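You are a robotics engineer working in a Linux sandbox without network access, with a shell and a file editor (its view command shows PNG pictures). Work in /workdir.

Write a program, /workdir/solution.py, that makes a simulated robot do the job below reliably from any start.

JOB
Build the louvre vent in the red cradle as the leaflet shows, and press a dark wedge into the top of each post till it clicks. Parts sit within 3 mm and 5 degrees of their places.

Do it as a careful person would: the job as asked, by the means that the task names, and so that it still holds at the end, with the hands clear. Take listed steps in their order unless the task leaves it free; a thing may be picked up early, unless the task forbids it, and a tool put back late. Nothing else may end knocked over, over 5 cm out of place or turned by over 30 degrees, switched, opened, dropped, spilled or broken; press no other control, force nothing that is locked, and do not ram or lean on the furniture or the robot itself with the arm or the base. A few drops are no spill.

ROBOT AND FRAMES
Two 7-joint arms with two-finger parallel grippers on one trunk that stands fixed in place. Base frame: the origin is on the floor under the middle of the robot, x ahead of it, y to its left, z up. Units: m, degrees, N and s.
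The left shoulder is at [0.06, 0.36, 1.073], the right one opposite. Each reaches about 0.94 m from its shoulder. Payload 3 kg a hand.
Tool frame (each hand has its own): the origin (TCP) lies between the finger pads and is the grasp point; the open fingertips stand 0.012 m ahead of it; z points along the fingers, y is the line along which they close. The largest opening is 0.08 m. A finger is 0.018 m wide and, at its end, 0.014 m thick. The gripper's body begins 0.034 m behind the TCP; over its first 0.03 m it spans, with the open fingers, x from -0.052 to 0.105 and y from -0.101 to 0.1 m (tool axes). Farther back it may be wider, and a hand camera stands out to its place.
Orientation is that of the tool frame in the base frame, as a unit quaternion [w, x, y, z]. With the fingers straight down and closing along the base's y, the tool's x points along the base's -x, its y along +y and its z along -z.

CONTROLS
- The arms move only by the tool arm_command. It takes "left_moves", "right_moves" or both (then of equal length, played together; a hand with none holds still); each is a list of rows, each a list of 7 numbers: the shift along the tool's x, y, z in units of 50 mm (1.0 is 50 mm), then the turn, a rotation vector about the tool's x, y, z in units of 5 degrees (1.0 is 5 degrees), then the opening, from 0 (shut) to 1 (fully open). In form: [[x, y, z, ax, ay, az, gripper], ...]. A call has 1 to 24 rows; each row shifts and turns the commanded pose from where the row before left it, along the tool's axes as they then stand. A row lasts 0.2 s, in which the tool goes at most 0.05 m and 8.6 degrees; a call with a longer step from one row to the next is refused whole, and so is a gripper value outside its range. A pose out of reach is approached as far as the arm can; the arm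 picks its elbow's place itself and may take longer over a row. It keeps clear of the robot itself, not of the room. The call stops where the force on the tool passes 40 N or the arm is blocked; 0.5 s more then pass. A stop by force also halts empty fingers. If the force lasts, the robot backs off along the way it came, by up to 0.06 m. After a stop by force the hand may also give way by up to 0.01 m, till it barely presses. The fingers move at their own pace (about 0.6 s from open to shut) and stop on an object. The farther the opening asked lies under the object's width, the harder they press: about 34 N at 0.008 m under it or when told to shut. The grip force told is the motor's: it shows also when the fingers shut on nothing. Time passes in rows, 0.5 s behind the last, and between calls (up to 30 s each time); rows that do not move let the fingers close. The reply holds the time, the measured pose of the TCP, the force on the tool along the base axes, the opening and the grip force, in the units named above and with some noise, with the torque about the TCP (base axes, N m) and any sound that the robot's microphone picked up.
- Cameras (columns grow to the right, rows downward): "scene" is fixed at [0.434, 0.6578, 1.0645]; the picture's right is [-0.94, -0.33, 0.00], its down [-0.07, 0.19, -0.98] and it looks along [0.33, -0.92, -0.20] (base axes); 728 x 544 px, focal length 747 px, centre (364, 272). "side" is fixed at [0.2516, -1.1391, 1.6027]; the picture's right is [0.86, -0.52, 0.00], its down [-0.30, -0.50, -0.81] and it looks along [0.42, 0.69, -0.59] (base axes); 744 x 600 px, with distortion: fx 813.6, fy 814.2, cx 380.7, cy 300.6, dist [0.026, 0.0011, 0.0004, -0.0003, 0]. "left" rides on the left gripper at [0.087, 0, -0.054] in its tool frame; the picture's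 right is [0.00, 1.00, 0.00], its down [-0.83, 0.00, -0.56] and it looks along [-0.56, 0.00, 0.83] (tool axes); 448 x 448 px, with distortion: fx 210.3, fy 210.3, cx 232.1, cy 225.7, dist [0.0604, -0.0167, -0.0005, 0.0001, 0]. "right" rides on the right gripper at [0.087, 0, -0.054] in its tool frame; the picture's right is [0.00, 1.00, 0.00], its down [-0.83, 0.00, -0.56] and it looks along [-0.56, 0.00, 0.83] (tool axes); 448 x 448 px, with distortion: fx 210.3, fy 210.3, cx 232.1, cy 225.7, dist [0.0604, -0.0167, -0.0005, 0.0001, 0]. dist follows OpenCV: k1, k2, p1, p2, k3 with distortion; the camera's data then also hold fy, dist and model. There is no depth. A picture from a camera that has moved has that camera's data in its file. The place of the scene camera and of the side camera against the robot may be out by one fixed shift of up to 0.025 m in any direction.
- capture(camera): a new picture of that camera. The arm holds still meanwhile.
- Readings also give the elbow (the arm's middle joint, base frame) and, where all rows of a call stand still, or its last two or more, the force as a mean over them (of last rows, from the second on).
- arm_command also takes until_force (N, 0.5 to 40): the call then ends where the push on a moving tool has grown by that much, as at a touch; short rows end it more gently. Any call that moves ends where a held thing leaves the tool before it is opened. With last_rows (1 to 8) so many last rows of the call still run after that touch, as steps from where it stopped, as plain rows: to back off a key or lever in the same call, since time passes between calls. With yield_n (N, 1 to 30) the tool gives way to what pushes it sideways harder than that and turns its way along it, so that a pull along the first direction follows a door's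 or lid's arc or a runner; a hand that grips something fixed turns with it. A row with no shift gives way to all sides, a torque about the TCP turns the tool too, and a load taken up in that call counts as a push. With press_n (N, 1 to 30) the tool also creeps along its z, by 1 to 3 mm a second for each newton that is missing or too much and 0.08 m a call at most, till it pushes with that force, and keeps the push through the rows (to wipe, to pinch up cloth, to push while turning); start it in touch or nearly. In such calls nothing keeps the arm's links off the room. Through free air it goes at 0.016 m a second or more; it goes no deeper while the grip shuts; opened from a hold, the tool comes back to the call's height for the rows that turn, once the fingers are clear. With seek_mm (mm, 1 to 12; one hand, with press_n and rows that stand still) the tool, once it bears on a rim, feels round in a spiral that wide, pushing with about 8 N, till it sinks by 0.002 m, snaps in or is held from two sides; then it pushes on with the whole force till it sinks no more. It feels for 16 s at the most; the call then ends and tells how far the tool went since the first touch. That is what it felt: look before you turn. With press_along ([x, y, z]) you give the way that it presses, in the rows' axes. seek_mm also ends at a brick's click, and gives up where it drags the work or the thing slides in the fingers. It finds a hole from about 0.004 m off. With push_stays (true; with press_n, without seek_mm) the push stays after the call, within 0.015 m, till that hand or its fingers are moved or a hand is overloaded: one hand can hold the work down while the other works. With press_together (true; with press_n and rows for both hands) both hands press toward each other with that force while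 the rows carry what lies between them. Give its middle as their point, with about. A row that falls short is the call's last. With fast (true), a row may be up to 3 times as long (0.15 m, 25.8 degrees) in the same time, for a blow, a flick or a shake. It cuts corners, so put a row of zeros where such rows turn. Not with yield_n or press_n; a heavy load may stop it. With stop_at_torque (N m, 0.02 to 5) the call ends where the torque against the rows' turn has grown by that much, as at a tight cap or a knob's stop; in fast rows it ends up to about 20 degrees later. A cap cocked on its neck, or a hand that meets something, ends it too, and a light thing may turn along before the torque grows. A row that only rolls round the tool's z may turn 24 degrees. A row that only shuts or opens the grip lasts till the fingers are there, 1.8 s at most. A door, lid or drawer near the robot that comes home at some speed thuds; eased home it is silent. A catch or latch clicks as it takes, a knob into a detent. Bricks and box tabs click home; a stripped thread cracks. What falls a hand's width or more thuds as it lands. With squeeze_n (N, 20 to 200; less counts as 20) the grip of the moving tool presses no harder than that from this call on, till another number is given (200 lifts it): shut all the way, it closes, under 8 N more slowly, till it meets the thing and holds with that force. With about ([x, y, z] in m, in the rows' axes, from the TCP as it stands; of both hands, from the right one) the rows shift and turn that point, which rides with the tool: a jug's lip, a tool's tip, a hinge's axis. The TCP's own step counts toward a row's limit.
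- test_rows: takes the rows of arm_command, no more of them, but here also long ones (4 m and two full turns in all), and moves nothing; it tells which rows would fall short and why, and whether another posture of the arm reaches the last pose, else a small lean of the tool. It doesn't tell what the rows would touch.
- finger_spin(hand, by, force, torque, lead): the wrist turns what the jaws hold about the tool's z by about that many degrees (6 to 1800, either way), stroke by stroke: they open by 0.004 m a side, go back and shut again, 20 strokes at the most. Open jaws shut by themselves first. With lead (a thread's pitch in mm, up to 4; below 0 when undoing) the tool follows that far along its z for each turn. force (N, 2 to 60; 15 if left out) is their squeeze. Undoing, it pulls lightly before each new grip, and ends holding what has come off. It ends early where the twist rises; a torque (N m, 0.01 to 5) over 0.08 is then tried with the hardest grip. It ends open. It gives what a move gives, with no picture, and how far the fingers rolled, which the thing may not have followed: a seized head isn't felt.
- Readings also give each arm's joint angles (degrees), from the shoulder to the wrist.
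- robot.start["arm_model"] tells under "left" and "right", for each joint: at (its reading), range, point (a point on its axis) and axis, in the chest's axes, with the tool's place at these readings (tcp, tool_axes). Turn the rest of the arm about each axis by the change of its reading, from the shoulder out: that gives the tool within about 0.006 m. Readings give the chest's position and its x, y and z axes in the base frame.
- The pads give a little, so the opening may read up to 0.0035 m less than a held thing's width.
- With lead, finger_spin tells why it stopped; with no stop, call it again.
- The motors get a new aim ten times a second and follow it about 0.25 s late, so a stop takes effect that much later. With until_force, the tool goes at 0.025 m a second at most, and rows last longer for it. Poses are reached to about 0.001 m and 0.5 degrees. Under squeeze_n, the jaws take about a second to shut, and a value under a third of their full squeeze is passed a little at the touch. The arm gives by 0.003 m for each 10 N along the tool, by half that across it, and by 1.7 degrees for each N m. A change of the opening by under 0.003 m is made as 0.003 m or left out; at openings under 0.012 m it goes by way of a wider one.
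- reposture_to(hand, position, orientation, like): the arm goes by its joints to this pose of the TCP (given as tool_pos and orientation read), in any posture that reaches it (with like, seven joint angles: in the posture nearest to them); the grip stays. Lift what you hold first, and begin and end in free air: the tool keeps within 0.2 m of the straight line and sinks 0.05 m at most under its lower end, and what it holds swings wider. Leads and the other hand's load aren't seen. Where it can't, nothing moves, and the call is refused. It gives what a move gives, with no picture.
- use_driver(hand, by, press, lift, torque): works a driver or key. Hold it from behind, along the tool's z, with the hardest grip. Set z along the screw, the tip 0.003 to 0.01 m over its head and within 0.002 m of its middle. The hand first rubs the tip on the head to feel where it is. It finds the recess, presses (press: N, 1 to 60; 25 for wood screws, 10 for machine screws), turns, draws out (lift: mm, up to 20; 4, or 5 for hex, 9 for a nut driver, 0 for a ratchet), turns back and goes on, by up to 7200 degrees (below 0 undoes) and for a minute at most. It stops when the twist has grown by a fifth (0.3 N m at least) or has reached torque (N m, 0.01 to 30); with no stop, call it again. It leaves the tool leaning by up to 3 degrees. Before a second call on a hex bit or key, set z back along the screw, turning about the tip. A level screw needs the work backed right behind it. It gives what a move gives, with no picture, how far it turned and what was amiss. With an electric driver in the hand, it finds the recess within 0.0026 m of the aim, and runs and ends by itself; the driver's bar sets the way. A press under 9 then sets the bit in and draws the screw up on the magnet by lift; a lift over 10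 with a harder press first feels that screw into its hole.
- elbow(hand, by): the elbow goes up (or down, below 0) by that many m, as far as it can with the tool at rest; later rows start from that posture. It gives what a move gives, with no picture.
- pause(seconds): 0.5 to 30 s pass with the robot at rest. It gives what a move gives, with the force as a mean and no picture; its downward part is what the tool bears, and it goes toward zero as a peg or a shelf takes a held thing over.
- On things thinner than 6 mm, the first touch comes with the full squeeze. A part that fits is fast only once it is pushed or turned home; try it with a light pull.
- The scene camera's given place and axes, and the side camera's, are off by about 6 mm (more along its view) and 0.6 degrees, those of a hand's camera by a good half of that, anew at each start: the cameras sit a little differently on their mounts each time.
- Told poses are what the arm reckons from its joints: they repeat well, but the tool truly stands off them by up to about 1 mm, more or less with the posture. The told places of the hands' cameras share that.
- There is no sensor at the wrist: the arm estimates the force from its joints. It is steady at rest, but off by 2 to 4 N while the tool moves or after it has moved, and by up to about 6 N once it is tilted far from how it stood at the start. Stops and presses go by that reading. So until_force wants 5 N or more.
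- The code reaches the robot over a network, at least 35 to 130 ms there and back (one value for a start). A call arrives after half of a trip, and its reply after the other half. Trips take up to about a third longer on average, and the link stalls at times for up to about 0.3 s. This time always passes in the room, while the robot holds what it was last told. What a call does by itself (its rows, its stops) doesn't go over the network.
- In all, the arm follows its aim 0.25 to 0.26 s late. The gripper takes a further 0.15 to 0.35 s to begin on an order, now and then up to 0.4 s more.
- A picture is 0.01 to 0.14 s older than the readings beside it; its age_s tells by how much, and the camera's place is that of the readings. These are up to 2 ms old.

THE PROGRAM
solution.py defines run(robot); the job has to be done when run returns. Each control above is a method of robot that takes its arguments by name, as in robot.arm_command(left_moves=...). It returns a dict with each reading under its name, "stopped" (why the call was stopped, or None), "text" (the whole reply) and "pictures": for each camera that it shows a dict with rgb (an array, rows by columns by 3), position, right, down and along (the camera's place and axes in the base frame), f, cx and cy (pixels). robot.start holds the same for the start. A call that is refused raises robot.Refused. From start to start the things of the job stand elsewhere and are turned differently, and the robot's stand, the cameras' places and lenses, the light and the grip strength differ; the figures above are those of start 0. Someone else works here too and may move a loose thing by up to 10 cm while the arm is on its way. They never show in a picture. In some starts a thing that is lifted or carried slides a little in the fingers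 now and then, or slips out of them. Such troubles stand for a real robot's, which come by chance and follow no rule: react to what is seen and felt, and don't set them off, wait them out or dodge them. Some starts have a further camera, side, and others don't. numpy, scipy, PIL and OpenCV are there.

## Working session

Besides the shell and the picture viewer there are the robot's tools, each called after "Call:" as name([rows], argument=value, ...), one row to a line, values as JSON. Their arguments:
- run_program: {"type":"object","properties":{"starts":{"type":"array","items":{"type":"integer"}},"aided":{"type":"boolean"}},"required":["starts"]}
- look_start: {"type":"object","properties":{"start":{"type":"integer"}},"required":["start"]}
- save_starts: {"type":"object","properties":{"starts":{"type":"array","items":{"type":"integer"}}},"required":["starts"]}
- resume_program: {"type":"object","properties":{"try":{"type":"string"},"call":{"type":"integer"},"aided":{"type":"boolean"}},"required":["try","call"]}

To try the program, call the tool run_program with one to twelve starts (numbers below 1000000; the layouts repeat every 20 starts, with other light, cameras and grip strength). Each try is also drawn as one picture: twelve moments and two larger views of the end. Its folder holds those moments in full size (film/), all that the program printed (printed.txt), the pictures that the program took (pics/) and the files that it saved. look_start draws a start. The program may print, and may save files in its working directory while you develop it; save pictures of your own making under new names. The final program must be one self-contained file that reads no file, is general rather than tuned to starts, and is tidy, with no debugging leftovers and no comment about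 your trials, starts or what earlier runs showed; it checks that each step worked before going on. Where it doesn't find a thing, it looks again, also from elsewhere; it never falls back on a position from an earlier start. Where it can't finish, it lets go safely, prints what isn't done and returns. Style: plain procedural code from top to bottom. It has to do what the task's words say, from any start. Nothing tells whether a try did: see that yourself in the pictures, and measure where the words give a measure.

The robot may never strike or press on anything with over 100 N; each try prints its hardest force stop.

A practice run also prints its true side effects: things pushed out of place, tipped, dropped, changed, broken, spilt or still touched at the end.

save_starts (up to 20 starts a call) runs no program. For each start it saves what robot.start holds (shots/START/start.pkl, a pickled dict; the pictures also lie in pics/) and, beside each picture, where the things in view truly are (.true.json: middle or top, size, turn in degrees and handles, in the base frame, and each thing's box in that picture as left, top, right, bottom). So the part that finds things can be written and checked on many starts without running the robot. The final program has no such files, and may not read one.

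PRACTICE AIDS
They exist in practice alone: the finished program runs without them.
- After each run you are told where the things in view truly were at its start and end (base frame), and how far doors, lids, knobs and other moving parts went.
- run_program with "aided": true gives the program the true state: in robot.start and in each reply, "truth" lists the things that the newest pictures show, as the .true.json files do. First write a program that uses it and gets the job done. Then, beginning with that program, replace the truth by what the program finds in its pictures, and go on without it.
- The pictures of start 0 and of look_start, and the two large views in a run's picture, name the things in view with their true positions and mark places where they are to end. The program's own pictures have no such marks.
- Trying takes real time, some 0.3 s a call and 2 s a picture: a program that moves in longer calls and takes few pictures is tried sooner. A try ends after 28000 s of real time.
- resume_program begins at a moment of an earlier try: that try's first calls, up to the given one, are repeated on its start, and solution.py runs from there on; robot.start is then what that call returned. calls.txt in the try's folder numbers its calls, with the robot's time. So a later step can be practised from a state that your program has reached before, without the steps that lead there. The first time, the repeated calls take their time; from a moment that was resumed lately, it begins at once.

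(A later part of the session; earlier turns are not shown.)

```bash
cd /workdir; cat src/3_plan.py src/4_move.py
```

```text
# ---------------------------------------------------------------- choosing grips and routes

DOWN = np.diag([-1.0, 1, -1, 1])
FULL_STRETCH = 0.712  # from the shoulder to the wrist
SYMMETRY = np.array([at(), at(yaw=180)])
BENCH_SPOTS = [at(x, y) for x in (0.64, 0.70, 0.76, 0.82) for y in (0, 0.05, -0.05, 0.1, -0.1)]


def grips(yaw, width, points, leans, cost, back=0.0):
    """Grips as (tool pose in the part's frame, width, cost). A lean below 0 lowers the hand's camera."""
    return [(at(*point) @ at(yaw=yaw + flip) @ DOWN @ frame(turn=(0, lean, 0)) @ at(z=-back), width,
             cost + (point[0] / 0.04) ** 2 + (abs(lean) < 60) * (lean / (20 if lean > 0 else 28)) ** 2)
            for point in points for flip in (0, 180) for lean in leans]


LEANS = (-45, -35, -25, -12, 0, 12, 25, 35)
ALONG_RAIL = (-0.06, -0.04, -0.02, 0, 0.02, 0.04, 0.06)

# Grips from above, with which a part can be seated.
GRIPS = {
    'bottom rail': grips(0, 0.044, [(x, 0, 0.026) for x in ALONG_RAIL], (-8, 0), 0)
    + grips(0, 0.044, [(x, 0, 0.029) for x in ALONG_RAIL], (15, 30, 40), 0),
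    'top rail': grips(0, 0.044, [(x, 0, 0.018) for x in ALONG_RAIL], (-8, 0), 0)
    + grips(0, 0.044, [(x, 0, 0.02) for x in ALONG_RAIL], (15, 30, 40), 0),
    'slat': grips(90, 0.04, [(0, 0, 0.104)], LEANS, 0) + grips(0, 0.006, [(0, 0, 0.105)], LEANS, 0.5),
    'post': grips(0, 0.044, [(0, 0, 0.094)], LEANS, 0) + grips(0, 0.022, [(0, 0, 0.115)], LEANS, 0.5)
    + grips(90, 0.014, [(0, 0, 0.115)], LEANS, 0.7),
    'wedge': grips(0, 0.02, [(0, 0, 0.032)], LEANS, 0) + grips(90, 0.0066, [(0, 0, 0.032)], LEANS, 0.3),
}

# Grips on the side of a part that lies flat; it is then held upright for the other hand to take.
SIDE_GRIPS = {
    'slat': grips(90, 0.04, [(0, 0, 0.04)], (-90,), 0, 0.01) + grips(90, 0.04, [(0, 0, 0.04)], (90,), 2, 0.01),
    'post': grips(0, 0.044, [(0, 0, 0.05)], (-105, -90, -75), 0, 0.008) + grips(0, 0.044, [(0, 0, 0.04)], (90,), 2, 0.008)
    + grips(90, 0.026, [(0, 0, 0.05)], (-105, -90, -75), 0, 0.013) + grips(90, 0.026, [(0, 0, 0.04)], (90,), 2, 0.013),
    'wedge': grips(0, 0.02, [(0, 0, 0.011)], (-90,), 0, 0.0105),
}


def posture(hand, tools):
    """With the elbow up: the arm's stretch, the bend of its wrist and the roll of its last joint."""
    z = tools[..., :3, 2]
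    line = tools[..., :3, 3] - 0.207 * z - hands[hand]['shoulder']
    forearm = line
    for _ in range(3):
        offset = unit(forearm - z * dot(forearm, z))
        stretch = norm(line - 0.088 * offset, axis=-1, keepdims=True)
        ahead = unit(line - 0.088 * offset)
        droop = np.arccos(np.clip((stretch ** 2 + 0.0476) / (0.7856 * stretch), -1, 1)) + 0.211
        forearm = ahead * np.cos(droop) - unit((0, 0, 1) - ahead * ahead[..., 2:]) * np.sin(droop)
    roll = np.degrees(np.arctan2(dot(offset, tools[..., :3, 1]), -dot(offset, tools[..., :3, 0])))
    roll = ((-roll if hand == 'left' else roll) + 225) % 360 - 225
    return stretch[..., 0], np.degrees(np.arccos(np.clip(dot(forearm, z), -1, 1)))[..., 0], roll[..., 0]


def strain(hand, tools):
    """The cost of holding the tool in these poses; infinite where the arm can't."""
    stretch, bend, roll = posture(hand, tools)
    cost = (np.maximum(stretch - 0.69, 0) / 0.02) ** 2 + (np.maximum(35 - bend, 0) / 15) ** 2 + 0.3 * (roll / 180) ** 2
    cost += (np.maximum(abs(roll + 45) - 135, 0) / 12) ** 2
    able = (stretch < FULL_STRETCH) & (stretch > 0.3) & (bend > 12) & (bend < 150) & (abs(roll + 45) < 154)
    return np.where(able, cost, np.inf)


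def fixed_things(but=()):
    return [name for name in where if root_of(name) not in hands and name not in but]


def sky(but=()):
    """The height above which a hand and its load pass over everything except the leaflet."""
    return heights(blocks_of(fixed_things([*but, 'leaflet'])))[1].max(initial=bench['top'] + 0.13) + 0.018


def obstacles(but=()):
    return np.concatenate([blocks_of(fixed_things(but)), [block(1.2, 2.4, 0, bench['top'], x=1.1)]])


def rate(hand, name, part, choices, around):
    """For a part in this pose: the cost of each grip, and how wide the fingers can open there."""
    tools = part @ np.array([grip[0] for grip in choices])
    rise = max(0, sky([name]) - heights(part @ SHAPES[kind(name)]['blocks'])[0].min())
    cost = np.maximum(strain(hand, tools), strain(hand, at(z=rise) @ tools)) + [grip[2] for grip in choices]
    cost[tools[:, 2, 2] > -0.6] = np.inf
    openings = np.zeros(len(tools))
    able = np.nonzero(np.isfinite(cost))[0]
    if len(able):
        spares = np.array([0.011, 0.006, 0.003])
        wide = np.array([choices[i][1] for i in able])[:, None] + 2 * spares
        fingers = np.array([tools[i] @ FINGERS[round(opening * 1000)] for i, row in zip(able, wide) for opening in row])
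        tight = crowding(clearance(fingers, around), 0.002).reshape(-1, 3) + 0.002 / spares
        cost[able] += tight.min(1) + crowding(clearance(tools[able, None] @ HAND_BLOCKS, around) - 0.002, 0.005)
        openings[able] = wide[np.arange(len(able)), tight.argmin(1)]
    return cost, openings


def crowding(gap, scale):
    return np.where(gap > 0.0003, scale / np.maximum(gap, 0.0003), np.inf)


def seat_pose(seat, name):
    """A seat is a holder and the number of its hole, or 'bench' and the number of a spot to stand on."""
    holder, number = seat
    if holder == 'bench':
        return at(z=bench['top']) @ BENCH_SPOTS[number]
    return pose_of(holder) @ SEATS[kind(holder), kind(name)][0][number]


def occupant(seat, name):
    """The part of this one's kind that sits in the seat, if any."""
    for other in family(seat[0]):
        if kind(other) == kind(name) and norm(pose_of(other)[:2, 3] - seat_pose(seat, name)[:2, 3]) < 0.012:
            return other


def free_seats(name):
    holders = [holder for holder in where if (kind(holder), kind(name)) in SEATS and root_of(holder) in ('rack', 'cradle')]
    seats = [(holder, i) for holder in holders for i in range(len(SEATS[kind(holder), kind(name)][0]))]
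    return [seat for seat in seats if occupant(seat, name) is None]


def free_spots(name):
    spots = [('bench', i) for i in range(len(BENCH_SPOTS))]
    bodies = np.array([seat_pose(spot, name) for spot in spots])[:, None] @ SHAPES[kind(name)]['blocks']
    return [spot for spot, gap in zip(spots, clearance(bodies, blocks_of(fixed_things([name])))) if gap > 0.025][:3]


def self_clear(name, choices):
    """Those grips in which the part stays clear of the hand's body."""
    bodies = np.array([grip[0] for grip in choices])[:, None] @ HAND_BLOCKS
    return [grip for grip, gap in zip(choices, clearance(bodies, SHAPES[kind(name)]['blocks'])) if gap > 0.003]


def plan(name, goal):
    """The next hop on the cheapest way of a part to its goal seat.

    Gives the cost of the whole way, the hand, the grip, the opening, and the seat that the hop
    ends in; no seat means that the part is to be held out to the other hand.
    """
    choices, around, giver = self_clear(name, GRIPS[kind(name)]), obstacles([name]), where[name][0]
    seats = [goal] + [seat for seat in free_seats(name) if seat != goal] + free_spots(name)
    costs = np.array([[np.min([rate(hand, name, seat_pose(seat, name) @ twin, choices, around)[0] for twin in SYMMETRY], 0)
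                       for hand in hands] for seat in seats])
    costs[[seat[0] == 'bench' for seat in seats]] += 6
    hop = (costs[:, None] + costs[None]).min((2, 3)) + 5
    togo = np.r_[0, np.full(len(seats) - 1, np.inf)]
    for _ in range(3):
        togo = np.minimum(togo, (hop + togo).min(1))
    onward = costs + togo[:, None, None]
    if giver in hands:
        around = np.concatenate([around, hand_blocks(giver)])
    options = [(np.inf, None, None, None, None)]
    for h, hand in enumerate(hands):
        if hand == giver:
            continue
        cost, openings = rate(hand, name, pose_of(name), choices, around)
        options += [(cost[i] + onward[:, h, i].min(), hand, grip, openings[i], seats[onward[:, h, i].argmin()])
                    for i, grip in enumerate(choices)]
        if kind(name) in SIDE_GRIPS and giver is None:
            cost, openings = rate(hand, name, pose_of(name), SIDE_GRIPS[kind(name)], around)
            options += [(cost[i] + 8 + onward[:, 1 - h].min(), hand, grip, openings[i], None)
                        for i, grip in enumerate(SIDE_GRIPS[kind(name)])]
    return min(options, key=lambda option: option[0])


# ---------------------------------------------------------------- moving and looking

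def note(reply):
    """Take over the readings of a reply."""
    for hand, state in hands.items():
        w, x, y, z = reply[hand + '_orientation']
        pose = frame(reply[hand + '_tool_pos'])
        pose[:3, :3] = Rotation.from_quat([x, y, z, w]).as_matrix()
        where[hand] = None, pose
        state['opening'], state['force'] = reply[hand + '_opening'], np.array(reply[hand + '_wrist_force'])
    return reply


def other_than(hand):
    return 'left' if hand == 'right' else 'right'


def load_of(hand):
    return family(hand)[1:]


def follow(robot, hand, poses, pace=0.049, **options):
    """Move the tool through the poses; the reply of the last call."""
    rows, last = [], pose_of(hand)
    for pose in poses:
        shift, turn = (inv(last) @ pose)[:3, 3], turn_of(inv(last) @ pose)
        count = int(max(norm(shift) / pace, norm(turn) / 8.5)) + 1
        for i in range(count):
            step = shift @ frame(turn=turn * i / count)[:3, :3]
            rows.append(np.r_[step / count / 0.05, turn / count / 5, hands[hand]['aperture'] / 0.08].tolist())
        last = pose
    for first in range(0, len(rows), 24):
        reply = note(robot.arm_command(**{hand + '_moves': rows[first:first + 24]}, **options))
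        if reply['stopped']:
            break
    return reply


def miss(pose, goal):
    """The distance and the angle between two poses."""
    return norm(pose[:3, 3] - goal[:3, 3]), norm(turn_of(inv(pose) @ goal))


def move(robot, hand, poses, **options):
    """Move through free air to the last of the poses, and check the arrival."""
    for _ in range(2):
        stopped = follow(robot, hand, poses, **options)['stopped']
        if stopped:
            raise Trouble(f'the {hand} hand was stopped: {stopped}')
        distance, angle = miss(pose_of(hand), poses[-1])
        if distance < 0.005 and angle < 2:
            return
        poses = poses[-1:]
    raise Trouble(f'the {hand} arm fell short')


def set_fingers(robot, hand, aperture):
    hands[hand]['aperture'] = min(aperture, 0.08)
    return note(robot.arm_command(**{hand + '_moves': [[0, 0, 0, 0, 0, 0, hands[hand]['aperture'] / 0.08]]}))


def bulk_of(hand):
    """The blocks of a hand and its load, in the tool frame."""
    return inv(pose_of(hand)) @ np.concatenate([hand_blocks(hand), blocks_of(load_of(hand))])


def raised(hand, pose, height):
    """The pose lifted until the hand and its load are above the height."""
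    return at(z=max(0, height - heights(pose @ bulk_of(hand))[0].min())) @ pose


def swing_and_yaw(pose):
    swing = aimed((0, 0, 0), -pose[:3, 2])
    level = inv(swing) @ pose @ DOWN
    return turn_of(swing), np.degrees(np.arctan2(level[1, 0], level[0, 0]))


def travel(robot, hand, goal, height=0.0):
    """Go up, over everything and down to the goal, turning the way that the last joint allows."""
    start, height = pose_of(hand), max(height, sky())
    (swing, yaw), (last_swing, last_yaw) = swing_and_yaw(start), swing_and_yaw(goal)
    first, last = raised(hand, start, height), raised(hand, goal, height)
    ways = []
    for turn in (last_yaw - yaw + 180) % 360 - 180 + np.array([0, 360, -360]):
        count = int(max(miss(first, last)[0] / 0.046, np.hypot(turn, norm(last_swing - swing)) / 8)) + 2
        share = np.linspace(0, 1, count)[:, None]
        way = frame(first[:3, 3] + share * (last - first)[:3, 3], swing + share * (last_swing - swing))
        way = way @ frame(turn=(yaw + share * turn) * (0, 0, 1)) @ DOWN
        ways.append((abs(np.diff(posture(hand, way)[2])).max() > 120, count, way))
    way = [raised(hand, pose, height) for pose in min(ways, key=lambda option: option[:2])[2]]
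    leaflet, bulk = blocks_of(name for name in where if name == 'leaflet'), bulk_of(hand)
    for pose in way[1:-1]:
        while posture(hand, pose)[0] > FULL_STRETCH or clearance(pose @ bulk[None], leaflet)[0] < 0.02:
            pose[:2, 3] += 0.005 * unit(hands[hand]['shoulder'][:2] - pose[:2, 3])
    ends = [pose for pose, end in ((way[0], start),) if miss(pose, end)[0] > 0.002]
    move(robot, hand, ends + way[1:] + [goal] * int(miss(way[-1], goal)[0] > 0.002))


def park(robot, hand):
    """Take a hand out of the other's way and bring its elbow back up."""
    rest = at(0.47, hands[hand]['shoulder'][1] * 1.25, 1.08) @ DOWN
    if miss(pose_of(hand), rest)[0] > 0.03:
        travel(robot, hand, rest)


def look(robot, hand):
    return develop(robot.capture(camera=hand)['pictures'][hand], hand)
```

```bash
cd /workdir; cat src/5_job.py; cat dev/debug.py; cat dev/off.py
```

```text
# ---------------------------------------------------------------- keeping track of things

SURE, DOUBTFUL = 0.62, 0.45
LOOKOUTS = [('right', at(0.66, -0.30, 1.12)), ('left', at(0.66, 0.20, 1.12)),
            ('right', at(0.70, -0.05, 1.06)), ('left', at(0.68, 0.42, 1.06)), ('right', at(0.70, -0.50, 1.06)),
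            ('left', at(0.60, 0.05, 1.02)), ('right', at(0.60, -0.20, 1.02))]


def best_fit(view, name, pivot, spreads):
    """Fit with each of the spreads; a wider one has to fit clearly better to be believed."""
    start, best = where[name], (-1, None)
    for spread in spreads:
        where[name] = start
        worth = settle(view, name, pivot, spread)
        if worth > best[0] + 0.05:
            best = worth, where[name]
    where[name] = best[1]
    return best[0]


def track(view, name, anywhere=False):
    """Update a thing that stands on the bench, with all it holds; it may have been shifted."""
    start = where[name]
    if name in ('cradle', 'rack', 'leaflet'):
        spreads = [(0.003, 0.003, 0.002, 0.3, 0.3, 1), (0.012, 0.012, 0.002, 0.3, 0.3, 5)]
    else:
        spreads = [(0.003, 0.003, 0.003, 2, 2, 2), (0.01, 0.01, 0.008, 6, 6, 6)]
    worth = best_fit(view, name, middle_of(name), spreads)
    if worth < SURE or anywhere:
        near = where[name]
        found, pose = discover(view, name, start[1])
        where[name] = near
        if found > worth + 0.05:
            worth, where[name] = found, (None, pose)
    if worth < DOUBTFUL:
        where[name] = start
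    return worth >= DOUBTFUL


def track_seated(view, name):
    """Update a part that sits in a holder, where it has a little play and may lean."""
    if 'rail' in name:
        return best_fit(view, name, pose_of(name), [(0.0006, 0.0005, 0.0005, 0.3, 0.2, 0.2), (0.002, 0.002, 0.004, 3, 2, 1)])
    return best_fit(view, name, pose_of(name), [(0.0003, 0.0003, 0.001, 0.7, 0.7, 0.7), (0.001, 0.001, 0.005, 3, 3, 2)])


def track_held(view, name):
    """Update a part in the fingers, where it can slide along the pads and turn on them."""
    return best_fit(view, name, pose_of(where[name][0]), [(0.001, 0.0004, 0.001, 0.3, 0.6, 0.5), (0.005, 0.0006, 0.005, 0.5, 6, 1)])


def observe(robot, hand, name, anywhere=False):
    """Look at a thing from where the hand is, and update it, its holders and the hand's load."""
    view = look(robot, hand)
    for part in load_of(hand):
        track_held(view, part)
    chain = [name]
    while where[chain[0]][0] not in (None, *hands):
        chain.insert(0, where[chain[0]][0])
    if where[chain[0]][0] in hands:
        seen = best_fit(view, name, middle_of(name), [(0.003, 0.003, 0.003, 1, 1, 1), (0.008, 0.008, 0.008, 5, 5, 5)]) > DOUBTFUL
    else:
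        seen = track(view, chain[0], anywhere)
    if not seen:
        raise Trouble(f'the {kind(chain[0])} is not where it was')
    for part in chain[1:]:
        track_seated(view, part)
    return view


def view_from(robot, hand, pose):
    park(robot, other_than(hand))
    if not load_of(hand):
        hands[hand]['aperture'] = 0.08
    travel(robot, hand, pose @ DOWN)
    return look(robot, hand)


def survey(robot):
    """Calibrate both cameras and find the things of the job."""
    views = []
    for hand, pose in LOOKOUTS[:2]:
        for nudge in (at(), at(x=-0.06, z=-0.05), at(x=-0.1, z=-0.1)):
            travel(robot, hand, nudge @ pose @ DOWN)
            views.append(look(robot, hand))
            if calibrate(views[-1]):
                break
            views.pop()
        else:
            raise Trouble(f"the {hand} hand's camera does not show its fingers")
    for name in ('cradle', 'rack', 'leaflet', 'top rail', 'bottom rail'):
        where[name] = None, np.eye(4)
        for i, seat in enumerate(SEATS['rack', 'slat'][0] * (name == 'rack')):
            where[f'slat {i + 1}'] = 'rack', seat
        found, pose = max((discover(view, name) for view in views), key=lambda result: result[0])
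        where[name] = None, pose
        if found < DOUBTFUL:
            raise Trouble(f'the {name} is not to be seen')
    bench['top'] = (pose_of('cradle')[2, 3] + pose_of('rack')[2, 3]) / 2
    view = views[1]
    track(view, 'rack')
    for part in ('post', 'wedge'):
        for i, seat in enumerate(SEATS['rack', part][0]):
            where[f'{part} {i + 1}'] = 'rack', seat
    for name in ('post 1', 'post 2'):
        if merit(view, name) < 0.3:
            found, pose = max((discover(view, name) for view in views), key=lambda result: result[0])
            where[name] = None, pose


# ---------------------------------------------------------------- picking up and seating

def which_end_up(view, name):
    """Tell a lying post's long, split tenon from its short one."""
    best = -1, None
    start = pose_of(name)
    for turn in (np.eye(4), at(z=0.114) @ frame(turn=(0, 180, 0))):
        where[name] = None, start @ turn
        settle(view, name, middle_of(name), (0.001, 0.001, 0.001, 1, 1, 1))
        model = model_of([name])
        ends = abs(SHAPES['post']['marks'][:, 2] - 0.057) > 0.05
        share = edge_support(view, dict(model, marks=model['marks'][ends], runs=model['runs'][ends]), np.eye(4))[0]
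        best = max(best, (share, where[name]), key=lambda option: option[0])
    where[name] = best[1]


def pick(robot, name, hand, grip, opening):
    """Take a part with this grip. False if it lies so much otherwise than thought that a new plan is due."""
    giver = where[name][0] if where[name][0] in hands else None
    height = max(sky(), heights(blocks_of([name]))[1].max() + 0.02)
    if not giver:
        park(robot, other_than(hand))
    hands[hand]['aperture'] = min(opening, 0.08)
    expected = pose_of(name)
    travel(robot, hand, raised(hand, expected @ grip[0], height), height)
    for anywhere in (True, False):
        view = observe(robot, hand, name, anywhere)
        if kind(name) == 'post' and where[name][0] is None and pose_of(name)[2, 2] < 0.7:
            which_end_up(view, name)
        distance, angle = miss(pose_of(name), expected)
        if distance > 0.02 or angle > 15:
            return False
        hover = raised(hand, pose_of(name) @ grip[0], heights(blocks_of([name]))[1].max() + 0.015)
        if pose_of(hand)[2, 3] - hover[2, 3] < 0.035:
            break
        move(robot, hand, [hover])
    goal = pose_of(name) @ grip[0]
    move(robot, hand, [at(z=0.03) @ goal])
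    follow(robot, hand, [at(z=0.02) @ goal, goal], pace=0.005, until_force=8)
    if miss(pose_of(hand), goal)[0] > 0.005:
        move(robot, hand, [at(z=0.04) @ pose_of(hand)])
        raise Trouble(f'the fingers met something on their way down to the {kind(name)}')
    set_fingers(robot, hand, 0)
    if abs(hands[hand]['opening'] - grip[1]) > 0.003:
        set_fingers(robot, hand, opening)
        move(robot, hand, [at(z=0.04) @ pose_of(hand)])
        raise Trouble(f'the fingers did not close on the {kind(name)}')
    where[name] = hand, inv(grip[0])
    hands[hand]['width'] = grip[1]
    if giver:
        set_fingers(robot, giver, hands[giver]['width'] + 0.02)
        move(robot, giver, [pose_of(giver) @ at(z=-0.14)])
        park(robot, giver)
    else:
        move(robot, hand, [at(z=0.01) @ goal, at(z=0.03) @ goal], pace=0.02)
    return True


def hold_out(robot, name, goal):
    """Hold a part upright from the side, where the other hand can best take it."""
    hand, held = where[name]
    side = np.sign(hands[hand]['shoulder'][1])
    tools = np.array([at(0.63, 0, sky() + 0.1, yaw) @ inv(held) for yaw in range(0, 360, 15)])
    tool = tools[np.argmin(strain(hand, tools) + 3 * (tools[:, :2, 2] @ (-0.34, 0.94 * side)))]
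    travel(robot, hand, tool)


def viewpoint(hand, holder, tool):
    """A pose near the tool's goal from which the hand's camera sees most of the holder past its load."""
    eye, marks, bulk = hands[hand]['eye'], model_of(family(holder))['marks'], bulk_of(hand)
    best = -np.inf, tool
    for x, y in itertools.product((0, 0.05), (-0.14, -0.1, -0.07, 0.07, 0.1, 0.14)):
        pose = raised(hand, frame((tool @ (x, y, 0, 0))[:3] * (1, 1, 0)) @ tool, sky())
        local = moved(inv(pose @ eye), marks)
        seen = (abs(local[:, :2]).max(1) < 0.9 * local[:, 2]) & ~hidden((pose @ eye)[:3, 3], marks, pose @ bulk)
        worth = (seen / norm(local, axis=1)).sum() / len(marks) - 5 * abs(y) - 0.3 * strain(hand, pose)
        if worth > best[0] and clearance(pose @ bulk[None], obstacles())[0] > 0.012:
            best = worth, pose
    return best[1]


def insert(robot, name, seat):
    """Set the held part into a seat and let go. False if the seat has moved so that a new plan is due."""
    hand, holder = where[name][0], seat[0]
    depth = 0 if holder == 'bench' else SEATS[kind(holder), kind(name)][1]
    held = [(inv(where[name][1]), hands[hand]['width'], 0)]
    ratings = [rate(hand, name, seat_pose(seat, name) @ twin, held, obstacles()) for twin in SYMMETRY]
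    (cost, opening), twin = min(zip(ratings, SYMMETRY), key=lambda option: option[0][0][0])
    if not np.isfinite(cost[0]):
        return False

    def tool(lift):
        return at(z=lift) @ seat_pose(seat, name) @ twin @ inv(where[name][1])

    for attempt in range(4):
        expected = seat_pose(seat, name)
        if 'rail' in name:
            travel(robot, hand, viewpoint(hand, holder, tool(0)))
            observe(robot, hand, holder, True)
        elif attempt == 0:
            travel(robot, hand, raised(hand, tool(0), sky()))
            if holder != 'bench':
                observe(robot, hand, holder, True)
        if miss(seat_pose(seat, name), expected)[0] > 0.02:
            return insert(robot, name, seat)
        if 'rail' in name:
            travel(robot, hand, tool(depth + 0.012))
        elif attempt or pose_of(hand)[2, 3] > tool(depth + 0.04)[2, 3]:
            move(robot, hand, [tool(depth + 0.035), tool(depth + 0.02)])
            if holder != 'bench':
                observe(robot, hand, holder)
        move(robot, hand, [tool(depth + 0.01), tool(depth + 0.005)])
        follow(robot, hand, [tool(depth + 0.003), tool(-0.003)], pace=0.003, until_force=7)
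        short = pose_of(hand)[2, 3] - tool(0)[2, 3]
        if short > 0.004 and attempt > 0 and holder != 'bench':
            feel(robot, hand)
            short = pose_of(hand)[2, 3] - tool(0)[2, 3]
        if short < 0.004:
            break
        move(robot, hand, [at(z=depth + 0.008 - short) @ pose_of(hand)], pace=0.02)
    else:
        raise Trouble(f'the {kind(name)} does not go into its seat')
    if kind(name) == 'wedge' and holder == 'top rail' and seat == hands[hand]['goal']:
        press_home(robot, hand, name)
    set_fingers(robot, hand, opening[0])
    put(name, None if holder == 'bench' else holder, seat_pose(seat, name) @ twin)
    move(robot, hand, [at(z=0.035) @ pose_of(hand)], pace=0.025)
    return True


def feel(robot, hand):
    """Feel round for the hole with the part bearing on its rim."""
    down = (-pose_of(hand)[2, :3]).tolist()
    return note(robot.arm_command(**{hand + '_moves': [[0] * 7] * 5}, press_n=10, seek_mm=3, press_along=down))


def press_home(robot, hand, name):
    """Press straight down, harder each time, until the wedge clicks."""
    for force in (20, 28, 36):
        reply = follow(robot, hand, [at(z=-0.024) @ pose_of(hand)], pace=0.002, until_force=force)
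        if 'snap' in str(reply.get('heard')):
            clicked.add(name)
            return


def sits(name, seat):
    """Whether a part, as last seen, is well within its tolerance of the seat."""
    if where[name][0] != seat[0]:
        return False
    middle = frame(SHAPES[kind(name)]['marks'].mean(0))
    distance, angle = min((miss(middle_of(name), seat_pose(seat, name) @ twin @ middle) for twin in SYMMETRY),
                          key=lambda pair: pair[1])
    return distance < 0.0025 and angle < (5 if kind(name) == 'wedge' else 2)


def bring(robot, name, goal):
    """Carry a part to its seat, hop by hop, and see that it sits."""
    troubles = 0
    for _ in range(16):
        if sits(name, goal):
            return
        try:
            cost, hand, grip, opening, seat = plan(name, goal)
            if hand is None:
                raise Trouble(f'no arm can bring the {kind(name)} to its seat')
            hands[hand]['goal'] = goal
            if not pick(robot, name, hand, grip, opening):
                continue
            if seat is None:
                hold_out(robot, name, goal)
            elif insert(robot, name, seat):
                observe(robot, hand, name)
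            else:
                raise Trouble('seat out of reach')
        except Trouble as trouble:
            print(trouble)
            troubles += 1
            if troubles > 2 or root_of(name) in hands:
                raise
    raise Trouble(f'the {kind(name)} does not come to sit')


# ---------------------------------------------------------------- the job

STEPS = [('cradle', 'bottom rail'), ('bottom rail', 'slat'), ('bottom rail', 'post'),
         ('bottom rail', 'top rail'), ('top rail', 'wedge')]
clicked = set()


def fill(robot, holder, part):
    """Fill all the holder's seats for this kind of part, the hardest to reach first."""
    goals = [(holder, i) for i in range(len(SEATS[holder, part][0]))]
    parts = [name for name in where if kind(name) == part]
    while goals:
        ways = [min((plan(name, goal)[0], name, goal) for name in parts) for goal in goals]
        _, name, goal = max(ways, key=lambda way: way[0] if way[0] < 16 else -way[0])
        bring(robot, name, goal)
        goals.remove(goal)
        parts.remove(name)


def run(robot):
    start = robot.start
    for hand in ('left', 'right'):
        chest = np.array(start['chest position']) + np.array(start['arm_model'][hand]['point'][1]) @ start['chest axes']
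        hands[hand] = {'shoulder': chest, 'aperture': 0.08, 'mount': np.eye(4), 'green': np.zeros(3)}
    note(start)
    try:
        survey(robot)
        for holder, part in STEPS:
            fill(robot, holder, part)
        for hand in hands:
            park(robot, hand)
        print('The vent is built.')
    except Trouble as trouble:
        print('Not done:', trouble)


# ================= development only
import os, pickle, time, copy, traceback
_S = {'n': 0, 't': 0, 'call': 0}
def _fmt(P): return '[%.4f %.4f %.4f|%s]' % (*P[:3, 3], ' '.join('%.1f' % a for a in turn_of(P)))
def _wrap(name, after=None, before=None):
    f = globals()[name]
    def g(*a, **k):
        if before: before(*a, **k)
        r = f(*a, **k)
        if after: after(r, *a, **k)
        return r
    globals()[name] = g
def _overlay(v, sc=2):
    im = np.uint8(np.clip(np.exp(v['tone'] / 130) - 40, 0, 255))[..., ::-1]
    im = cv2.resize(im, None, fx=sc, fy=sc, interpolation=cv2.INTER_CUBIC)
    names = [n for n in where if n not in hands]
    if names:
        marks, n, l = outline(v, model_of(names), np.eye(4)); ok = v['distance'][(direction_of(n), *cells(v, pixels(v, marks)))] < 1.2
        for p, o in zip(pixels(v, marks).T, ok): cv2.circle(im, tuple(np.round((p + .5) * sc - .5).astype(int)), 1, (0, 255, 255) if o else (255, 0, 255), -1)
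    return im
def _flush():
    if _S.get('view') is not None:
        cv2.imwrite('v%03d.jpg' % _S['vn'], _overlay(_S['view']), [cv2.IMWRITE_JPEG_QUALITY, 88]); _S['view'] = None
class _Robot:
    def __init__(self, r): self.r = r; self.start = r.start
    def __getattr__(self, n):
        def call(**k):
            if n != 'test_rows': _flush()
            _S['call'] += 1
            pickle.dump((where, hands, bench, globals().get('clicked')), open('state%03d.pkl' % (_S['call'] - 1), 'wb')) if n == 'capture' else None
            r = getattr(self.r, n)(**k)
            _S['t'] = r.get('t', _S['t']); _S['reply'] = r
            if r.get('heard'): print('      HEARD', r['heard'])
            if n == 'capture': _S['pic'] = {a: b for a, b in r['pictures'][k['camera']].items()}
            return r
        return call
def _look(v, robot, hand):
    _S['view'] = v; _S['vn'] = _S['call']; print('   look', _S['call'], hand, 't=%.0f' % _S['t'], 'faint %.0f' % v['faint'])
    pickle.dump((_S['pic'], hand), open('pic%03d.pkl' % _S['call'], 'wb'))
_wrap('look', _look)
def _bf0(view, name, *a): _S['before'] = pose_of(name)
def _bf(r, view, name, pivot, spreads):
    D = inv(pivot) @ pose_of(name) @ inv(_S['before']) @ pivot; m = model_of(family(name)); e, l = edge_support(view, m, np.eye(4))
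    print('     fit %-11s %.2f (e%.2f c%.2f L%d) d %s mm %s deg' % (name, r, e, colour_support(view, m, np.eye(4)), l, np.round(D[:3, 3] * 1e3, 1), np.round(turn_of(D), 1)))
_wrap('best_fit', _bf, _bf0)
_wrap('discover', lambda r, view, name, *a: print('     discover', name, view['hand'], '%.2f' % r[0], _fmt(r[1])))
def _follow(r, robot, hand, poses, **k):
    if r['stopped'] or 'until_force' in k or miss(pose_of(hand), poses[-1])[0] > .002:
        print('    follow', _S['call'], hand, 'err', np.round((pose_of(hand) - poses[-1])[:3, 3] * 1e3, 1), np.round(turn_of(pose_of(hand) @ inv(poses[-1])), 1), 'F', hands[hand]['force'], 'o', hands[hand]['opening'], (r['stopped'] or '')[:90])
_wrap('follow', _follow)
_wrap('travel', lambda r, robot, hand, goal, *a: print('    travel', _S['call'], hand, np.round(goal[:3, 3], 3), 'q', _S['reply'][hand + '_joint angles'], 'est', np.round(posture(hand, pose_of(hand)), 3)))
_wrap('pick', None, lambda robot, name, hand, grip, opening, *a: print('PICK', _S['call'], 't=%.0f' % _S['t'], name, hand, 'w%.0f lean %.0f x%.0f' % (grip[1] * 1e3, np.degrees(np.arcsin(np.clip(grip[0][2, 0], -1, 1))), grip[0][0, 3] * 1e3), 'open %.3f' % opening, _fmt(pose_of(name))))
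_wrap('insert', None, lambda robot, name, seat, *a: print('INSERT', _S['call'], 't=%.0f' % _S['t'], name, seat))
_wrap('feel', lambda r, *a: print('    feel', r['stopped'], r['text'][-200:]))
_wrap('set_fingers', lambda r, robot, hand, a: print('    fingers', hand, a, '->', hands[hand]['opening'], r[hand + '_gripper_force'], hands[hand]['force']))
_wrap('calibrate', lambda r, v: print('     calibrate', r, _fmt(hands[v['hand']]['mount']), hands[v['hand']]['green']))
_run = run
def run(robot):
    np.set_printoptions(suppress=True, linewidth=200); t = time.time()
    try: _run(_Robot(robot))
    except Exception: traceback.print_exc(file=__import__('sys').stdout)
    _flush()
    for n in where: print('  END', n, where[n][0], _fmt(middle_of(n)) if n not in hands else '')
    print('robot time %.0f real %.0f cpu %.0f calls %d' % (_S['t'], time.time() - t, time.process_time(), _S['call']))
"""offline helpers"""
import pickle,sys,time,glob,json
for _f in sorted(glob.glob('/workdir/src/[1-9]_*.py')): exec(compile(open(_f).read(),_f,'exec'))
np.set_printoptions(precision=2,suppress=True,linewidth=200)
def setup(st):
    where.clear()
    for h in('left','right'):
        q=st[h+'_orientation'];T=frame(st[h+'_tool_pos']);T[:3,:3]=Rotation.from_quat(q[1:]+q[:1]).as_matrix()
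        where[h]=None,T;hands[h]=dict(opening=st[h+'_opening'],mount=np.eye(4),green=np.zeros(3),shoulder=np.array([.06,.36 if h=='left' else -.36,1.073]))
NAMES={'red vent cradle':'cradle','dark bottom rail':'bottom rail','light top rail':'top rail','pale slat':'slat','tenoned post':'post','dark wedge':'wedge','slat rack':'rack'}
def truth_of(s):
    T={}
    for k in(s%20,s%20+100):
        for f in glob.glob(f'/workdir/shots/{k}/pics/*.true.json'):
            for t in json.load(open(f))['things']: T[(t['name'],tuple(np.round(t['centre'],2)))]=t
    out=[]
    for t in T.values():
        if not any(t['name']==u['name'] and norm(np.subtract(t['centre'],u['centre']))<.015 for u in out): out.append(t)
    return out
def world_from(things,flip=0):
    lying=[]
    for t in things:
        k=NAMES.get(t['name']) or ('leaflet' if 'leaflet' in t['name'] else None)
        if k in('cradle','rack','bottom rail','top rail'): where[k]=None,at(*t['centre'][:2],t['centre'][2]-t['size'][2]/2,t['yaw'])
        if k=='leaflet': where[k]=None,at(*t['centre'][:2],.74,t['yaw'])@at(y=-.0965)
        if k=='post' and t['tilt']>20: lying.append(t)
    for k in('slat','post','wedge'):
        for i,seat in enumerate(SEATS['rack',k][0]):
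            P=pose_of('rack')@seat
            if k!='post' or any(t['name']=='tenoned post' and t['tilt']<20 and norm(P[:2,3]-t['centre'][:2])<.02 for t in things): where[f'{k} {i+1}']='rack',seat
    return lying
def overlay(v,names,sc=2):
    im=np.uint8(np.clip(np.exp(v['tone']/130)-40,0,255))[...,::-1];im=cv2.resize(im,None,fx=sc,fy=sc,interpolation=cv2.INTER_CUBIC)
    names=[n for n in names if n not in hands]
    if names:
        marks,n,l=outline(v,model_of(names),np.eye(4));ok=v['distance'][(direction_of(n),*cells(v,pixels(v,marks)))]<1.2
        for p,o in zip(pixels(v,marks).T,ok): cv2.circle(im,tuple(np.round((p+.5)*sc-.5).astype(int)),0 if sc<3 else 1,(0,255,255) if o else (255,0,255),-1)
    return im
def replay(run,n):
    w,h,b,c=pickle.load(open(f'{run}/state{n-1:03d}.pkl','rb'));where.clear();where.update(w);hands.clear();hands.update(h);bench.update(b)
    pic,hand=pickle.load(open(f'{run}/pic{n:03d}.pkl','rb'));return develop(pic,hand)
def fmt(P): return '[%.4f %.4f %.4f|%s]' % (*P[:3, 3], ' '.join('%.1f' % a for a in turn_of(P)))
```

```bash
cd /workdir; cat runs/007_start1/printed.txt | head -120; ls runs/007_start1; cat dev/t7.py; cat dev/t2.py
```

```text
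    travel 1 right [ 0.66 -0.3   1.12] q [4.1, 8.0, 1.7, 100.9, -0.2, 71.2, 5.8] est [ 0.575 71.197  5.579]
   look 2 right t=1 faint 30
     calibrate True [-0.0020 -0.0021 -0.0106|0.0 0.0 0.1] [-0.28999233 -0.08885002  4.76891851]
    travel 3 left [0.66 0.2  1.12] q [13.8, 11.3, 1.2, 96.7, -0.2, 72.1, 15.1] est [ 0.591 72.153 14.894]
   look 4 left t=3 faint 23
     calibrate True [0.0006 0.0018 -0.0086|-0.0 -0.0 -0.1] [-0.26761675 -0.10868311  4.85940742]
     discover cradle right 0.85 [0.7044 -0.2492 0.7391|-0.0 -0.1 134.1]
     discover cradle left 0.68 [0.7001 -0.2466 0.7404|-0.0 0.1 133.9]
     discover rack right 0.32 [1.2612 -0.6403 0.7401|-0.0 0.0 -24.7]
     discover rack left 0.64 [0.7213 0.0735 0.7395|-0.1 -0.1 -92.1]
     discover leaflet right 0.89 [0.9450 -0.2101 0.7401|-0.1 0.0 -81.4]
     discover leaflet left 0.60 [1.2174 -0.2165 0.7409|0.0 -0.0 12.0]
     discover top rail right 0.88 [0.7710 -0.6190 0.7479|9.1 0.0 -17.5]
     discover top rail left 0.35 [1.2389 0.7363 0.7422|-1.1 3.0 40.1]
     discover bottom rail right 0.91 [0.7417 -0.4902 0.7503|-1.9 0.2 -7.1]
     discover bottom rail left 0.35 [1.3105 0.8787 0.7388|2.1 -2.4 40.5]
     fit rack        0.64 (e0.64 c0.75 L1391) d [-0.  -0.1  0.1] mm [ 0.  -0.1 -0.1] deg
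PICK 4 t=3 bottom rail right w44 lean 0 x0 open 0.066 [0.7417 -0.4902 0.7503|-1.9 0.2 -7.1]
    travel 5 left [0.47 0.45 1.08] q [0.6, -23.0, -12.0, 140.8, -5.3, 61.9, -7.9] est [  0.395  61.714 -12.288]
    travel 6 right [ 0.742 -0.489  0.904] q [-6.7, 36.1, -4.5, 91.5, 1.1, 52.8, -4.0] est [ 0.608 52.673 -2.077]
   look 7 right t=14 faint 25
     fit bottom rail 0.93 (e0.94 c0.85 L1210) d [-0.3 -0.6 -3.7] mm [ 0.8 -0.6  0. ] deg
     discover bottom rail right 0.90 [0.7400 -0.4912 0.7488|-3.5 0.2 -7.0]
   look 9 right t=16 faint 25
     fit bottom rail 0.95 (e0.96 c0.90 L1453) d [-0.2  0.6  2.1] mm [0.9 0.4 0.1] deg
    follow 11 right err [ 0.1 -0.2  0.2] [ 0.1  0.  -0. ] F [-1.2  0.5  0.5] o 0.066 
    fingers right 0 -> 0.0437 43.9 [-1.   0.5  0.4]
INSERT 13 t=22 bottom rail ('cradle', 0)
    travel 14 right [ 0.654 -0.298  0.916] q [12.2, 19.4, -6.4, 117.1, 2.8, 43.3, 49.9] est [ 0.51  43.361 51.966]
   look 15 right t=25 faint 25
     fit bottom rail 0.91 (e0.92 c0.86 L1223) d [ 0.4  0.8 -0.3] mm [-0.1 -0.  -0.1] deg
     fit cradle      0.93 (e0.96 c0.58 L855) d [-2.6 -2.7 -3.6] mm [0.  0.1 0. ] deg
     discover cradle right 0.89 [0.7159 -0.2563 0.7344|-0.1 -0.1 134.2]
    travel 16 right [ 0.708 -0.25   0.803] q [13.7, 40.2, -4.2, 101.6, 4.3, 38.1, 53.2] est [ 0.572 38.018 56.011]
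    follow 18 right err [ 0.3 -0.5 17.4] [ 0.  -0.1 -0.2] F [-1.3  0.3 -0.3] o 0.0437 stopped in row 4 (right hand): the force on the tool changed by as much as was asked; the 
    travel 20 right [ 0.657 -0.299  0.916] q [11.7, 20.3, -6.2, 115.6, 3.4, 44.4, 49.0] est [ 0.516 44.294 51.186]
   look 21 right t=32 faint 24
     fit bottom rail 0.92 (e0.93 c0.90 L1213) d [-0.6 -0.4 -0.3] mm [0.1 0.  0. ] deg
     fit cradle      0.96 (e0.97 c0.60 L848) d [-1.8  0.4 -1. ] mm [-0.1  0.1 -0.1] deg
     discover cradle right 0.95 [0.7099 -0.2517 0.7348|-0.1 -0.1 134.1]
    travel 22 right [ 0.709 -0.251  0.802] q [13.6, 40.5, -4.4, 101.3, 4.4, 38.2, 53.0] est [ 0.574 38.293 55.966]
    follow 24 right err [ 0.5 -0.2 18.9] [ 0.2 -0.2 -0.1] F [ 0.2 -0.2 -0.3] o 0.0437 stopped in row 3 (right hand): the force on the tool changed by as much as was asked; the 
    feel stopped in row 5 (right hand): it sank and bears again, or is held from two sides; the commanded pose is now the measured one 0, 1.0731]
chest axes: [[1.0, 0.0, 0.0], [0.0, 1.0, 0.0], [0.0, 0.0, 1.0]]
stopped in row 5 (right hand): it sank and bears again, or is held from two sides; the commanded pose is now the measured one
    travel 27 right [ 0.658 -0.299  0.916] q [12.3, 20.2, -6.7, 115.8, 3.0, 43.7, 49.6] est [ 0.515 43.63  51.891]
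   look 28 right t=45 faint 25
     fit bottom rail 0.93 (e0.94 c0.90 L1249) d [ 0.8 -0.1  0.3] mm [ 0.1 -1.8  0.1] deg
     fit cradle      0.97 (e0.98 c0.61 L841) d [-0.4 -0.4 -1.1] mm [-0.1 -0.  -0. ] deg
     discover cradle right 0.97 [0.7101 -0.2512 0.7339|-0.0 -0.1 134.1]
    travel 29 right [ 0.71  -0.251  0.801] q [12.7, 40.8, -3.8, 100.6, 6.8, 39.7, 51.0] est [ 0.576 39.548 53.514]
    follow 31 right err [ 0.1 -0.1 19.2] [-0.3  0.1  0.1] F [-2.2 -0.1  2.2] o 0.0437 stopped in row 4 (right hand): the force on the tool changed by as much as was asked; the 
    feel stopped in row 5 (right hand): it sank and bears again, or is held from two sides; the commanded pose is now the measured one 0, 1.0731]
chest axes: [[1.0, 0.0, 0.0], [0.0, 1.0, 0.0], [0.0, 0.0, 1.0]]
stopped in row 5 (right hand): it sank and bears again, or is held from two sides; the commanded pose is now the measured one
    follow 34 right err [ 1.4  1.3 -0.8] [-0.2  0.4 -0.1] F [-0.9  1.2 -0.8] o 0.0437 
    travel 34 right [ 0.659 -0.3    0.916] q [12.3, 21.2, -7.0, 114.1, 5.4, 46.0, 47.9] est [ 0.522 45.919 50.285]
   look 35 right t=59 faint 25
     fit bottom rail 0.93 (e0.94 c0.90 L1224) d [-0.1  0.  -0.4] mm [ 0.   0.2 -0.2] deg
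     fit cradle      0.92 (e0.97 c0.56 L841) d [-0.4  0.1  0. ] mm [-0.1 -0.   0. ] deg
     discover cradle right 0.94 [0.7100 -0.2518 0.7345|-0.0 -0.1 134.1]
    travel 36 right [ 0.71  -0.252  0.801] q [13.4, 40.8, -4.5, 100.9, 7.4, 38.8, 50.2] est [ 0.575 38.475 53.191]
    follow 38 right err [-0.3 -0.5 19.4] [-0.1  0.2 -0. ] F [-1.  -0.5  2.5] o 0.0437 stopped in row 3 (right hand): the force on the tool changed by as much as was asked; the 
    feel stopped in row 5 (right hand): it sank and bears again, or is held from two sides; the commanded pose is now the measured one 0, 1.0731]
chest axes: [[1.0, 0.0, 0.0], [0.0, 1.0, 0.0], [0.0, 0.0, 1.0]]
stopped in row 5 (right hand): it sank and bears again, or is held from two sides; the commanded pose is now the measured one
the bottom rail does not go into its seat
Not done: the bottom rail does not go into its seat
  END left None 
  END right None 
  END cradle None [0.7100 -0.2511 0.7508|-0.4 -0.4 134.0]
  END rack None [0.7254 0.0734 0.7586|-0.1 -0.2 -92.2]
  END slat 1 rack [0.7645 0.1601 0.8033|-0.2 -0.2 -47.2]
  END slat 2 rack [0.7628 0.1162 0.8034|-0.2 -0.2 -47.2]
  END slat 3 rack [0.7611 0.0722 0.8036|-0.2 -0.2 -47.2]
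  END slat 4 rack [0.7594 0.0282 0.8038|-0.2 -0.2 -47.2]
  END slat 5 rack [0.7577 -0.0157 0.8039|-0.2 -0.2 -47.2]
  END leaflet None [1.0119 -0.1999 0.8722|-0.1 0.0 -81.4]
  END top rail None [0.7707 -0.6211 0.7608|9.1 0.0 -17.5]
  END bottom rail right [0.7071 -0.2529 0.7876|0.1 -0.2 -45.8]
  END post 1 rack [0.6847 0.1653 0.8122|-0.1 -0.2 -92.2]
  END post 2 rack [0.6777 -0.0146 0.8129|-0.1 -0.2 -92.2]
  END wedge 1 rack [0.6822 0.1002 0.7730|-0.1 -0.2 -92.2]
  END wedge 2 rack [0.6803 0.0502 0.7732|-0.1 -0.2 -92.2]
robot time 70 real 112 cpu 12 calls 40
calls.txt
film
film.png
pic002.pkl
pic004.pkl
pic007.pkl
pic009.pkl
pic015.pkl
pic021.pkl
pic028.pkl
pic035.pkl
pics
printed.txt
solution.py
state001.pkl
state003.pkl
state006.pkl
state008.pkl
state014.pkl
state020.pkl
state027.pkl
state034.pkl
v002.jpg
v004.jpg
v007.jpg
v009.jpg
v015.jpg
v021.jpg
v028.jpg
v035.jpg
exec(open('/workdir/dev/off.py').read())
run='/workdir/runs/007_start1'
for g in('log',1,1.5,2.2):
    print('gamma',g)
    def retone(v):
        rgb=np.maximum(np.exp(v['tone']/130)-40,0)
        if g!='log': v['tone']=np.float32(120*(rgb/120)**g/g)
        return v
    for n,name in((7,'bottom rail'),(9,'bottom rail'),(15,'cradle'),(21,'cradle'),(15,'bottom rail')):
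        v=retone(replay(run,n))
        if name=='cradle': where[name]=None,at(.703,-.249,.74,134)
        for i in range(3): w=settle(v,name,middle_of(name),(.003,.003,.003,2,2,2) if name!='cradle' else (.003,.003,.003,.2,.2,1))
        print('  ',n,name,round(w,2),fmt(pose_of(name)) if where[name][0] is None else fmt(where[name][1]))
import pickle,sys,time,glob
exec(open('/workdir/src/1_shapes.py').read()+open('/workdir/src/2_vision.py').read())
np.set_printoptions(precision=2,suppress=True,linewidth=200)
def setup(st):
    for h in('left','right'):
        q=st[h+'_orientation'];T=frame(st[h+'_tool_pos']);T[:3,:3]=Rotation.from_quat(q[1:]+q[:1]).as_matrix()
        where[h]=None,T;hands[h]=dict(opening=st[h+'_opening'],mount=np.eye(4),green=np.zeros(3))
V=[]
for f in sorted(glob.glob('/workdir/shots/*/start.pkl')):
    st=pickle.load(open(f,'rb'));setup(st)
    for h in hands:
        v=develop(st['pictures'][h],h);v['screens']=np.zeros((0,4,4));v['camera']=inv(pose_of(h))@v['camera'];v['distance']=v['distance'].astype(np.float16);del v['tint'];V.append(v)
def edges(x):
    xf,yb,zr,zt,xr,yo,yb2,yb3=x
    return [(np.multiply(a,(1,s,1)),np.multiply(b,(1,s,1))) for s in(-1,1) for a,b in(
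        ((xf,.041,zt),(xf,yb-.0005,zt)),((xf,yb,zr+.001),(xf,yb2,zt-.001)),((xf-.001,yb,zr),(xr+.001,yb3,zr)),((xr,.0415,zr),(xr,yb-.0005,zr)),((xf,yo,zr+.001),(xf,yo,zt-.001)))]
def model(x,n=8):
    E=np.array(edges(x));u=(np.arange(n)+.5)/n
    return dict(marks=(E[:,None,0]+(E[:,None,1]-E[:,None,0])*u[:,None]).reshape(-1,3),runs=np.repeat((E[:,1]-E[:,0])/n,n,0),blocks=np.zeros((0,4,4)),others=np.zeros((0,4,4)))
x=np.array([8.98,48.82,-4.74,9.16,-9.62,53.9,48.8,48.59])*1e-3
for it in range(2):
    m=model(x);A=np.zeros((8,8));b=np.zeros(8);D=[];Q=[];R=[]
    for v in V:
        best=None
        for k in range(3):
            S=fit(v,m,v['camera'],(.003,.003,.005,.2,.2,.3));marks,n,l=outline(v,m,S)
            q=(v['distance'][(direction_of(n),*cells(v,pixels(v,marks)))]<1.2).mean()
            if best is None or q>best[0]: best=q,S,marks,n
            Q.append(q)
        q,S,marks,n=best
        if q<.6 or len(marks)!=80: continue
        ac=np.arange(-2.5,2.6,.125);line=pixels(v,marks).T[:,None]+ac[:,None]*n[:,None];p=cv2.remap(v['tone'],np.float32(line),None,cv2.INTER_CUBIC);g=norm(p[:,8:]-p[:,:-8],axis=2);r=ac[4:-4][g.argmax(1)]
        w=np.clip(g.max(1)/15,0,1)/(1+(r/1)**2);R.append(r)
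        Jx=np.array([((pixels(v,moved(S,model(x+np.eye(8)[k]*1e-5)['marks']))-pixels(v,marks))*n.T).sum(0)/1e-5*1e-3 for k in range(8)]).T
        Jc=slopes(v,marks,n,v['camera'],np.array((.003,.003,.005,.2,.2,.3)))
        W=np.diag(w)-(Jc*w[:,None])@np.linalg.solve(Jc.T*w@Jc+np.eye(6)*.01,Jc.T*w)
        A+=Jx.T@W@Jx;b+=Jx.T@W@r;D.append(S[:3,3])
    D=np.array(D);Q=np.array(Q);d=np.linalg.solve(A+np.diag([3000,300,30,30,30,30,30,30]),b)*1e-3;x+=d
    mu=D.mean(0);x[[0,4]]+=mu[0];x[[2,3]]+=mu[2]
    print(len(D),'x',x*1e3,'mean',mu*1e3,'std',D.std(0)*1e3,'q',np.percentile(Q,[0,5,10,25,50,90]))
print(np.median(R,0).reshape(10,8))
```

View /workdir/start0/pics/000_side.png

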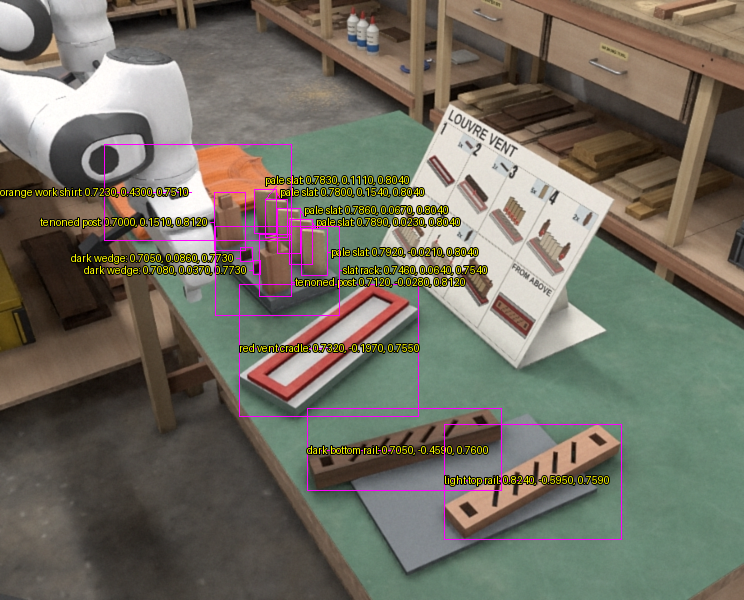

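View /workdir/runs/007_start1/v015.jpg

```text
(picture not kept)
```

```bash
cd /workdir; python3 dev/t7.py; cat runs/007_start1/calls.txt | head -20; ls runs/007_start1/pics
```

```text
gamma log
   7 bottom rail 0.93 [0.7415 -0.4905 0.7466|-0.5 -0.4 -7.0]
   9 bottom rail 0.95 [0.7413 -0.4897 0.7487|-0.1 -0.0 -7.0]
   15 cradle 0.91 [0.7103 -0.2500 0.7338|-0.2 -0.2 134.1]
   21 cradle 0.94 [0.7069 -0.2478 0.7338|-0.1 -0.2 134.1]
   15 bottom rail 0.91 [0.0003 0.0009 0.0257|0.2 180.0 -0.3]
gamma 1
   7 bottom rail 0.93 [0.7415 -0.4906 0.7467|-0.6 -0.4 -7.0]
   9 bottom rail 0.95 [0.7413 -0.4897 0.7488|-0.1 -0.1 -7.0]
   15 cradle 0.93 [0.7081 -0.2496 0.7360|0.0 0.3 134.2]
   21 cradle 0.94 [0.7045 -0.2471 0.7359|0.1 0.2 134.1]
   15 bottom rail 0.91 [0.0004 0.0009 0.0255|0.2 179.9 -0.2]
gamma 1.5
   7 bottom rail 0.92 [0.7414 -0.4906 0.7471|-0.6 -0.3 -7.0]
   9 bottom rail 0.95 [0.7413 -0.4897 0.7489|-0.1 -0.1 -7.0]
   15 cradle 0.93 [0.7077 -0.2499 0.7368|0.2 0.4 134.2]
   21 cradle 0.97 [0.7066 -0.2505 0.7375|0.1 0.5 134.1]
   15 bottom rail 0.93 [0.0004 0.0009 0.0254|0.2 179.9 -0.4]
gamma 2.2
   7 bottom rail 0.9 [0.7411 -0.4909 0.7459|-1.5 -1.2 -7.1]
   9 bottom rail 0.94 [0.7414 -0.4897 0.7490|-0.1 -0.1 -6.9]
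   15 cradle 0.97 [0.7053 -0.2488 0.7382|0.2 0.6 134.2]
   21 cradle 0.97 [0.7058 -0.2504 0.7381|0.1 0.6 134.1]
   15 bottom rail 0.94 [0.0003 0.0010 0.0254|0.2 179.9 -0.8]
1 1.2 s arm_command
2 1.3 s capture
3 2.9 s arm_command
4 3.0 s capture
5 12.1 s arm_command
6 14.3 s arm_command
7 14.4 s capture
8 16.4 s arm_command
9 16.5 s capture
10 17.5 s arm_command
11 19.5 s arm_command
12 21.2 s arm_command
13 22.4 s arm_command
14 24.7 s arm_command
15 24.8 s capture
16 27.6 s arm_command
17 28.6 s arm_command
18 29.9 s arm_command
19 30.8 s arm_command
20 32.4 s arm_command
000_left.json
000_left.png
000_right.json
000_right.png
000_scene.json
000_scene.png
000_side.json
000_side.png
002_right.json
002_right.png
004_left.json
004_left.png
008_right.json
008_right.png
010_right.json
010_right.png
018_right.json
018_right.png
025_right.json
025_right.png
034_right.json
034_right.png
043_right.json
043_right.png
```

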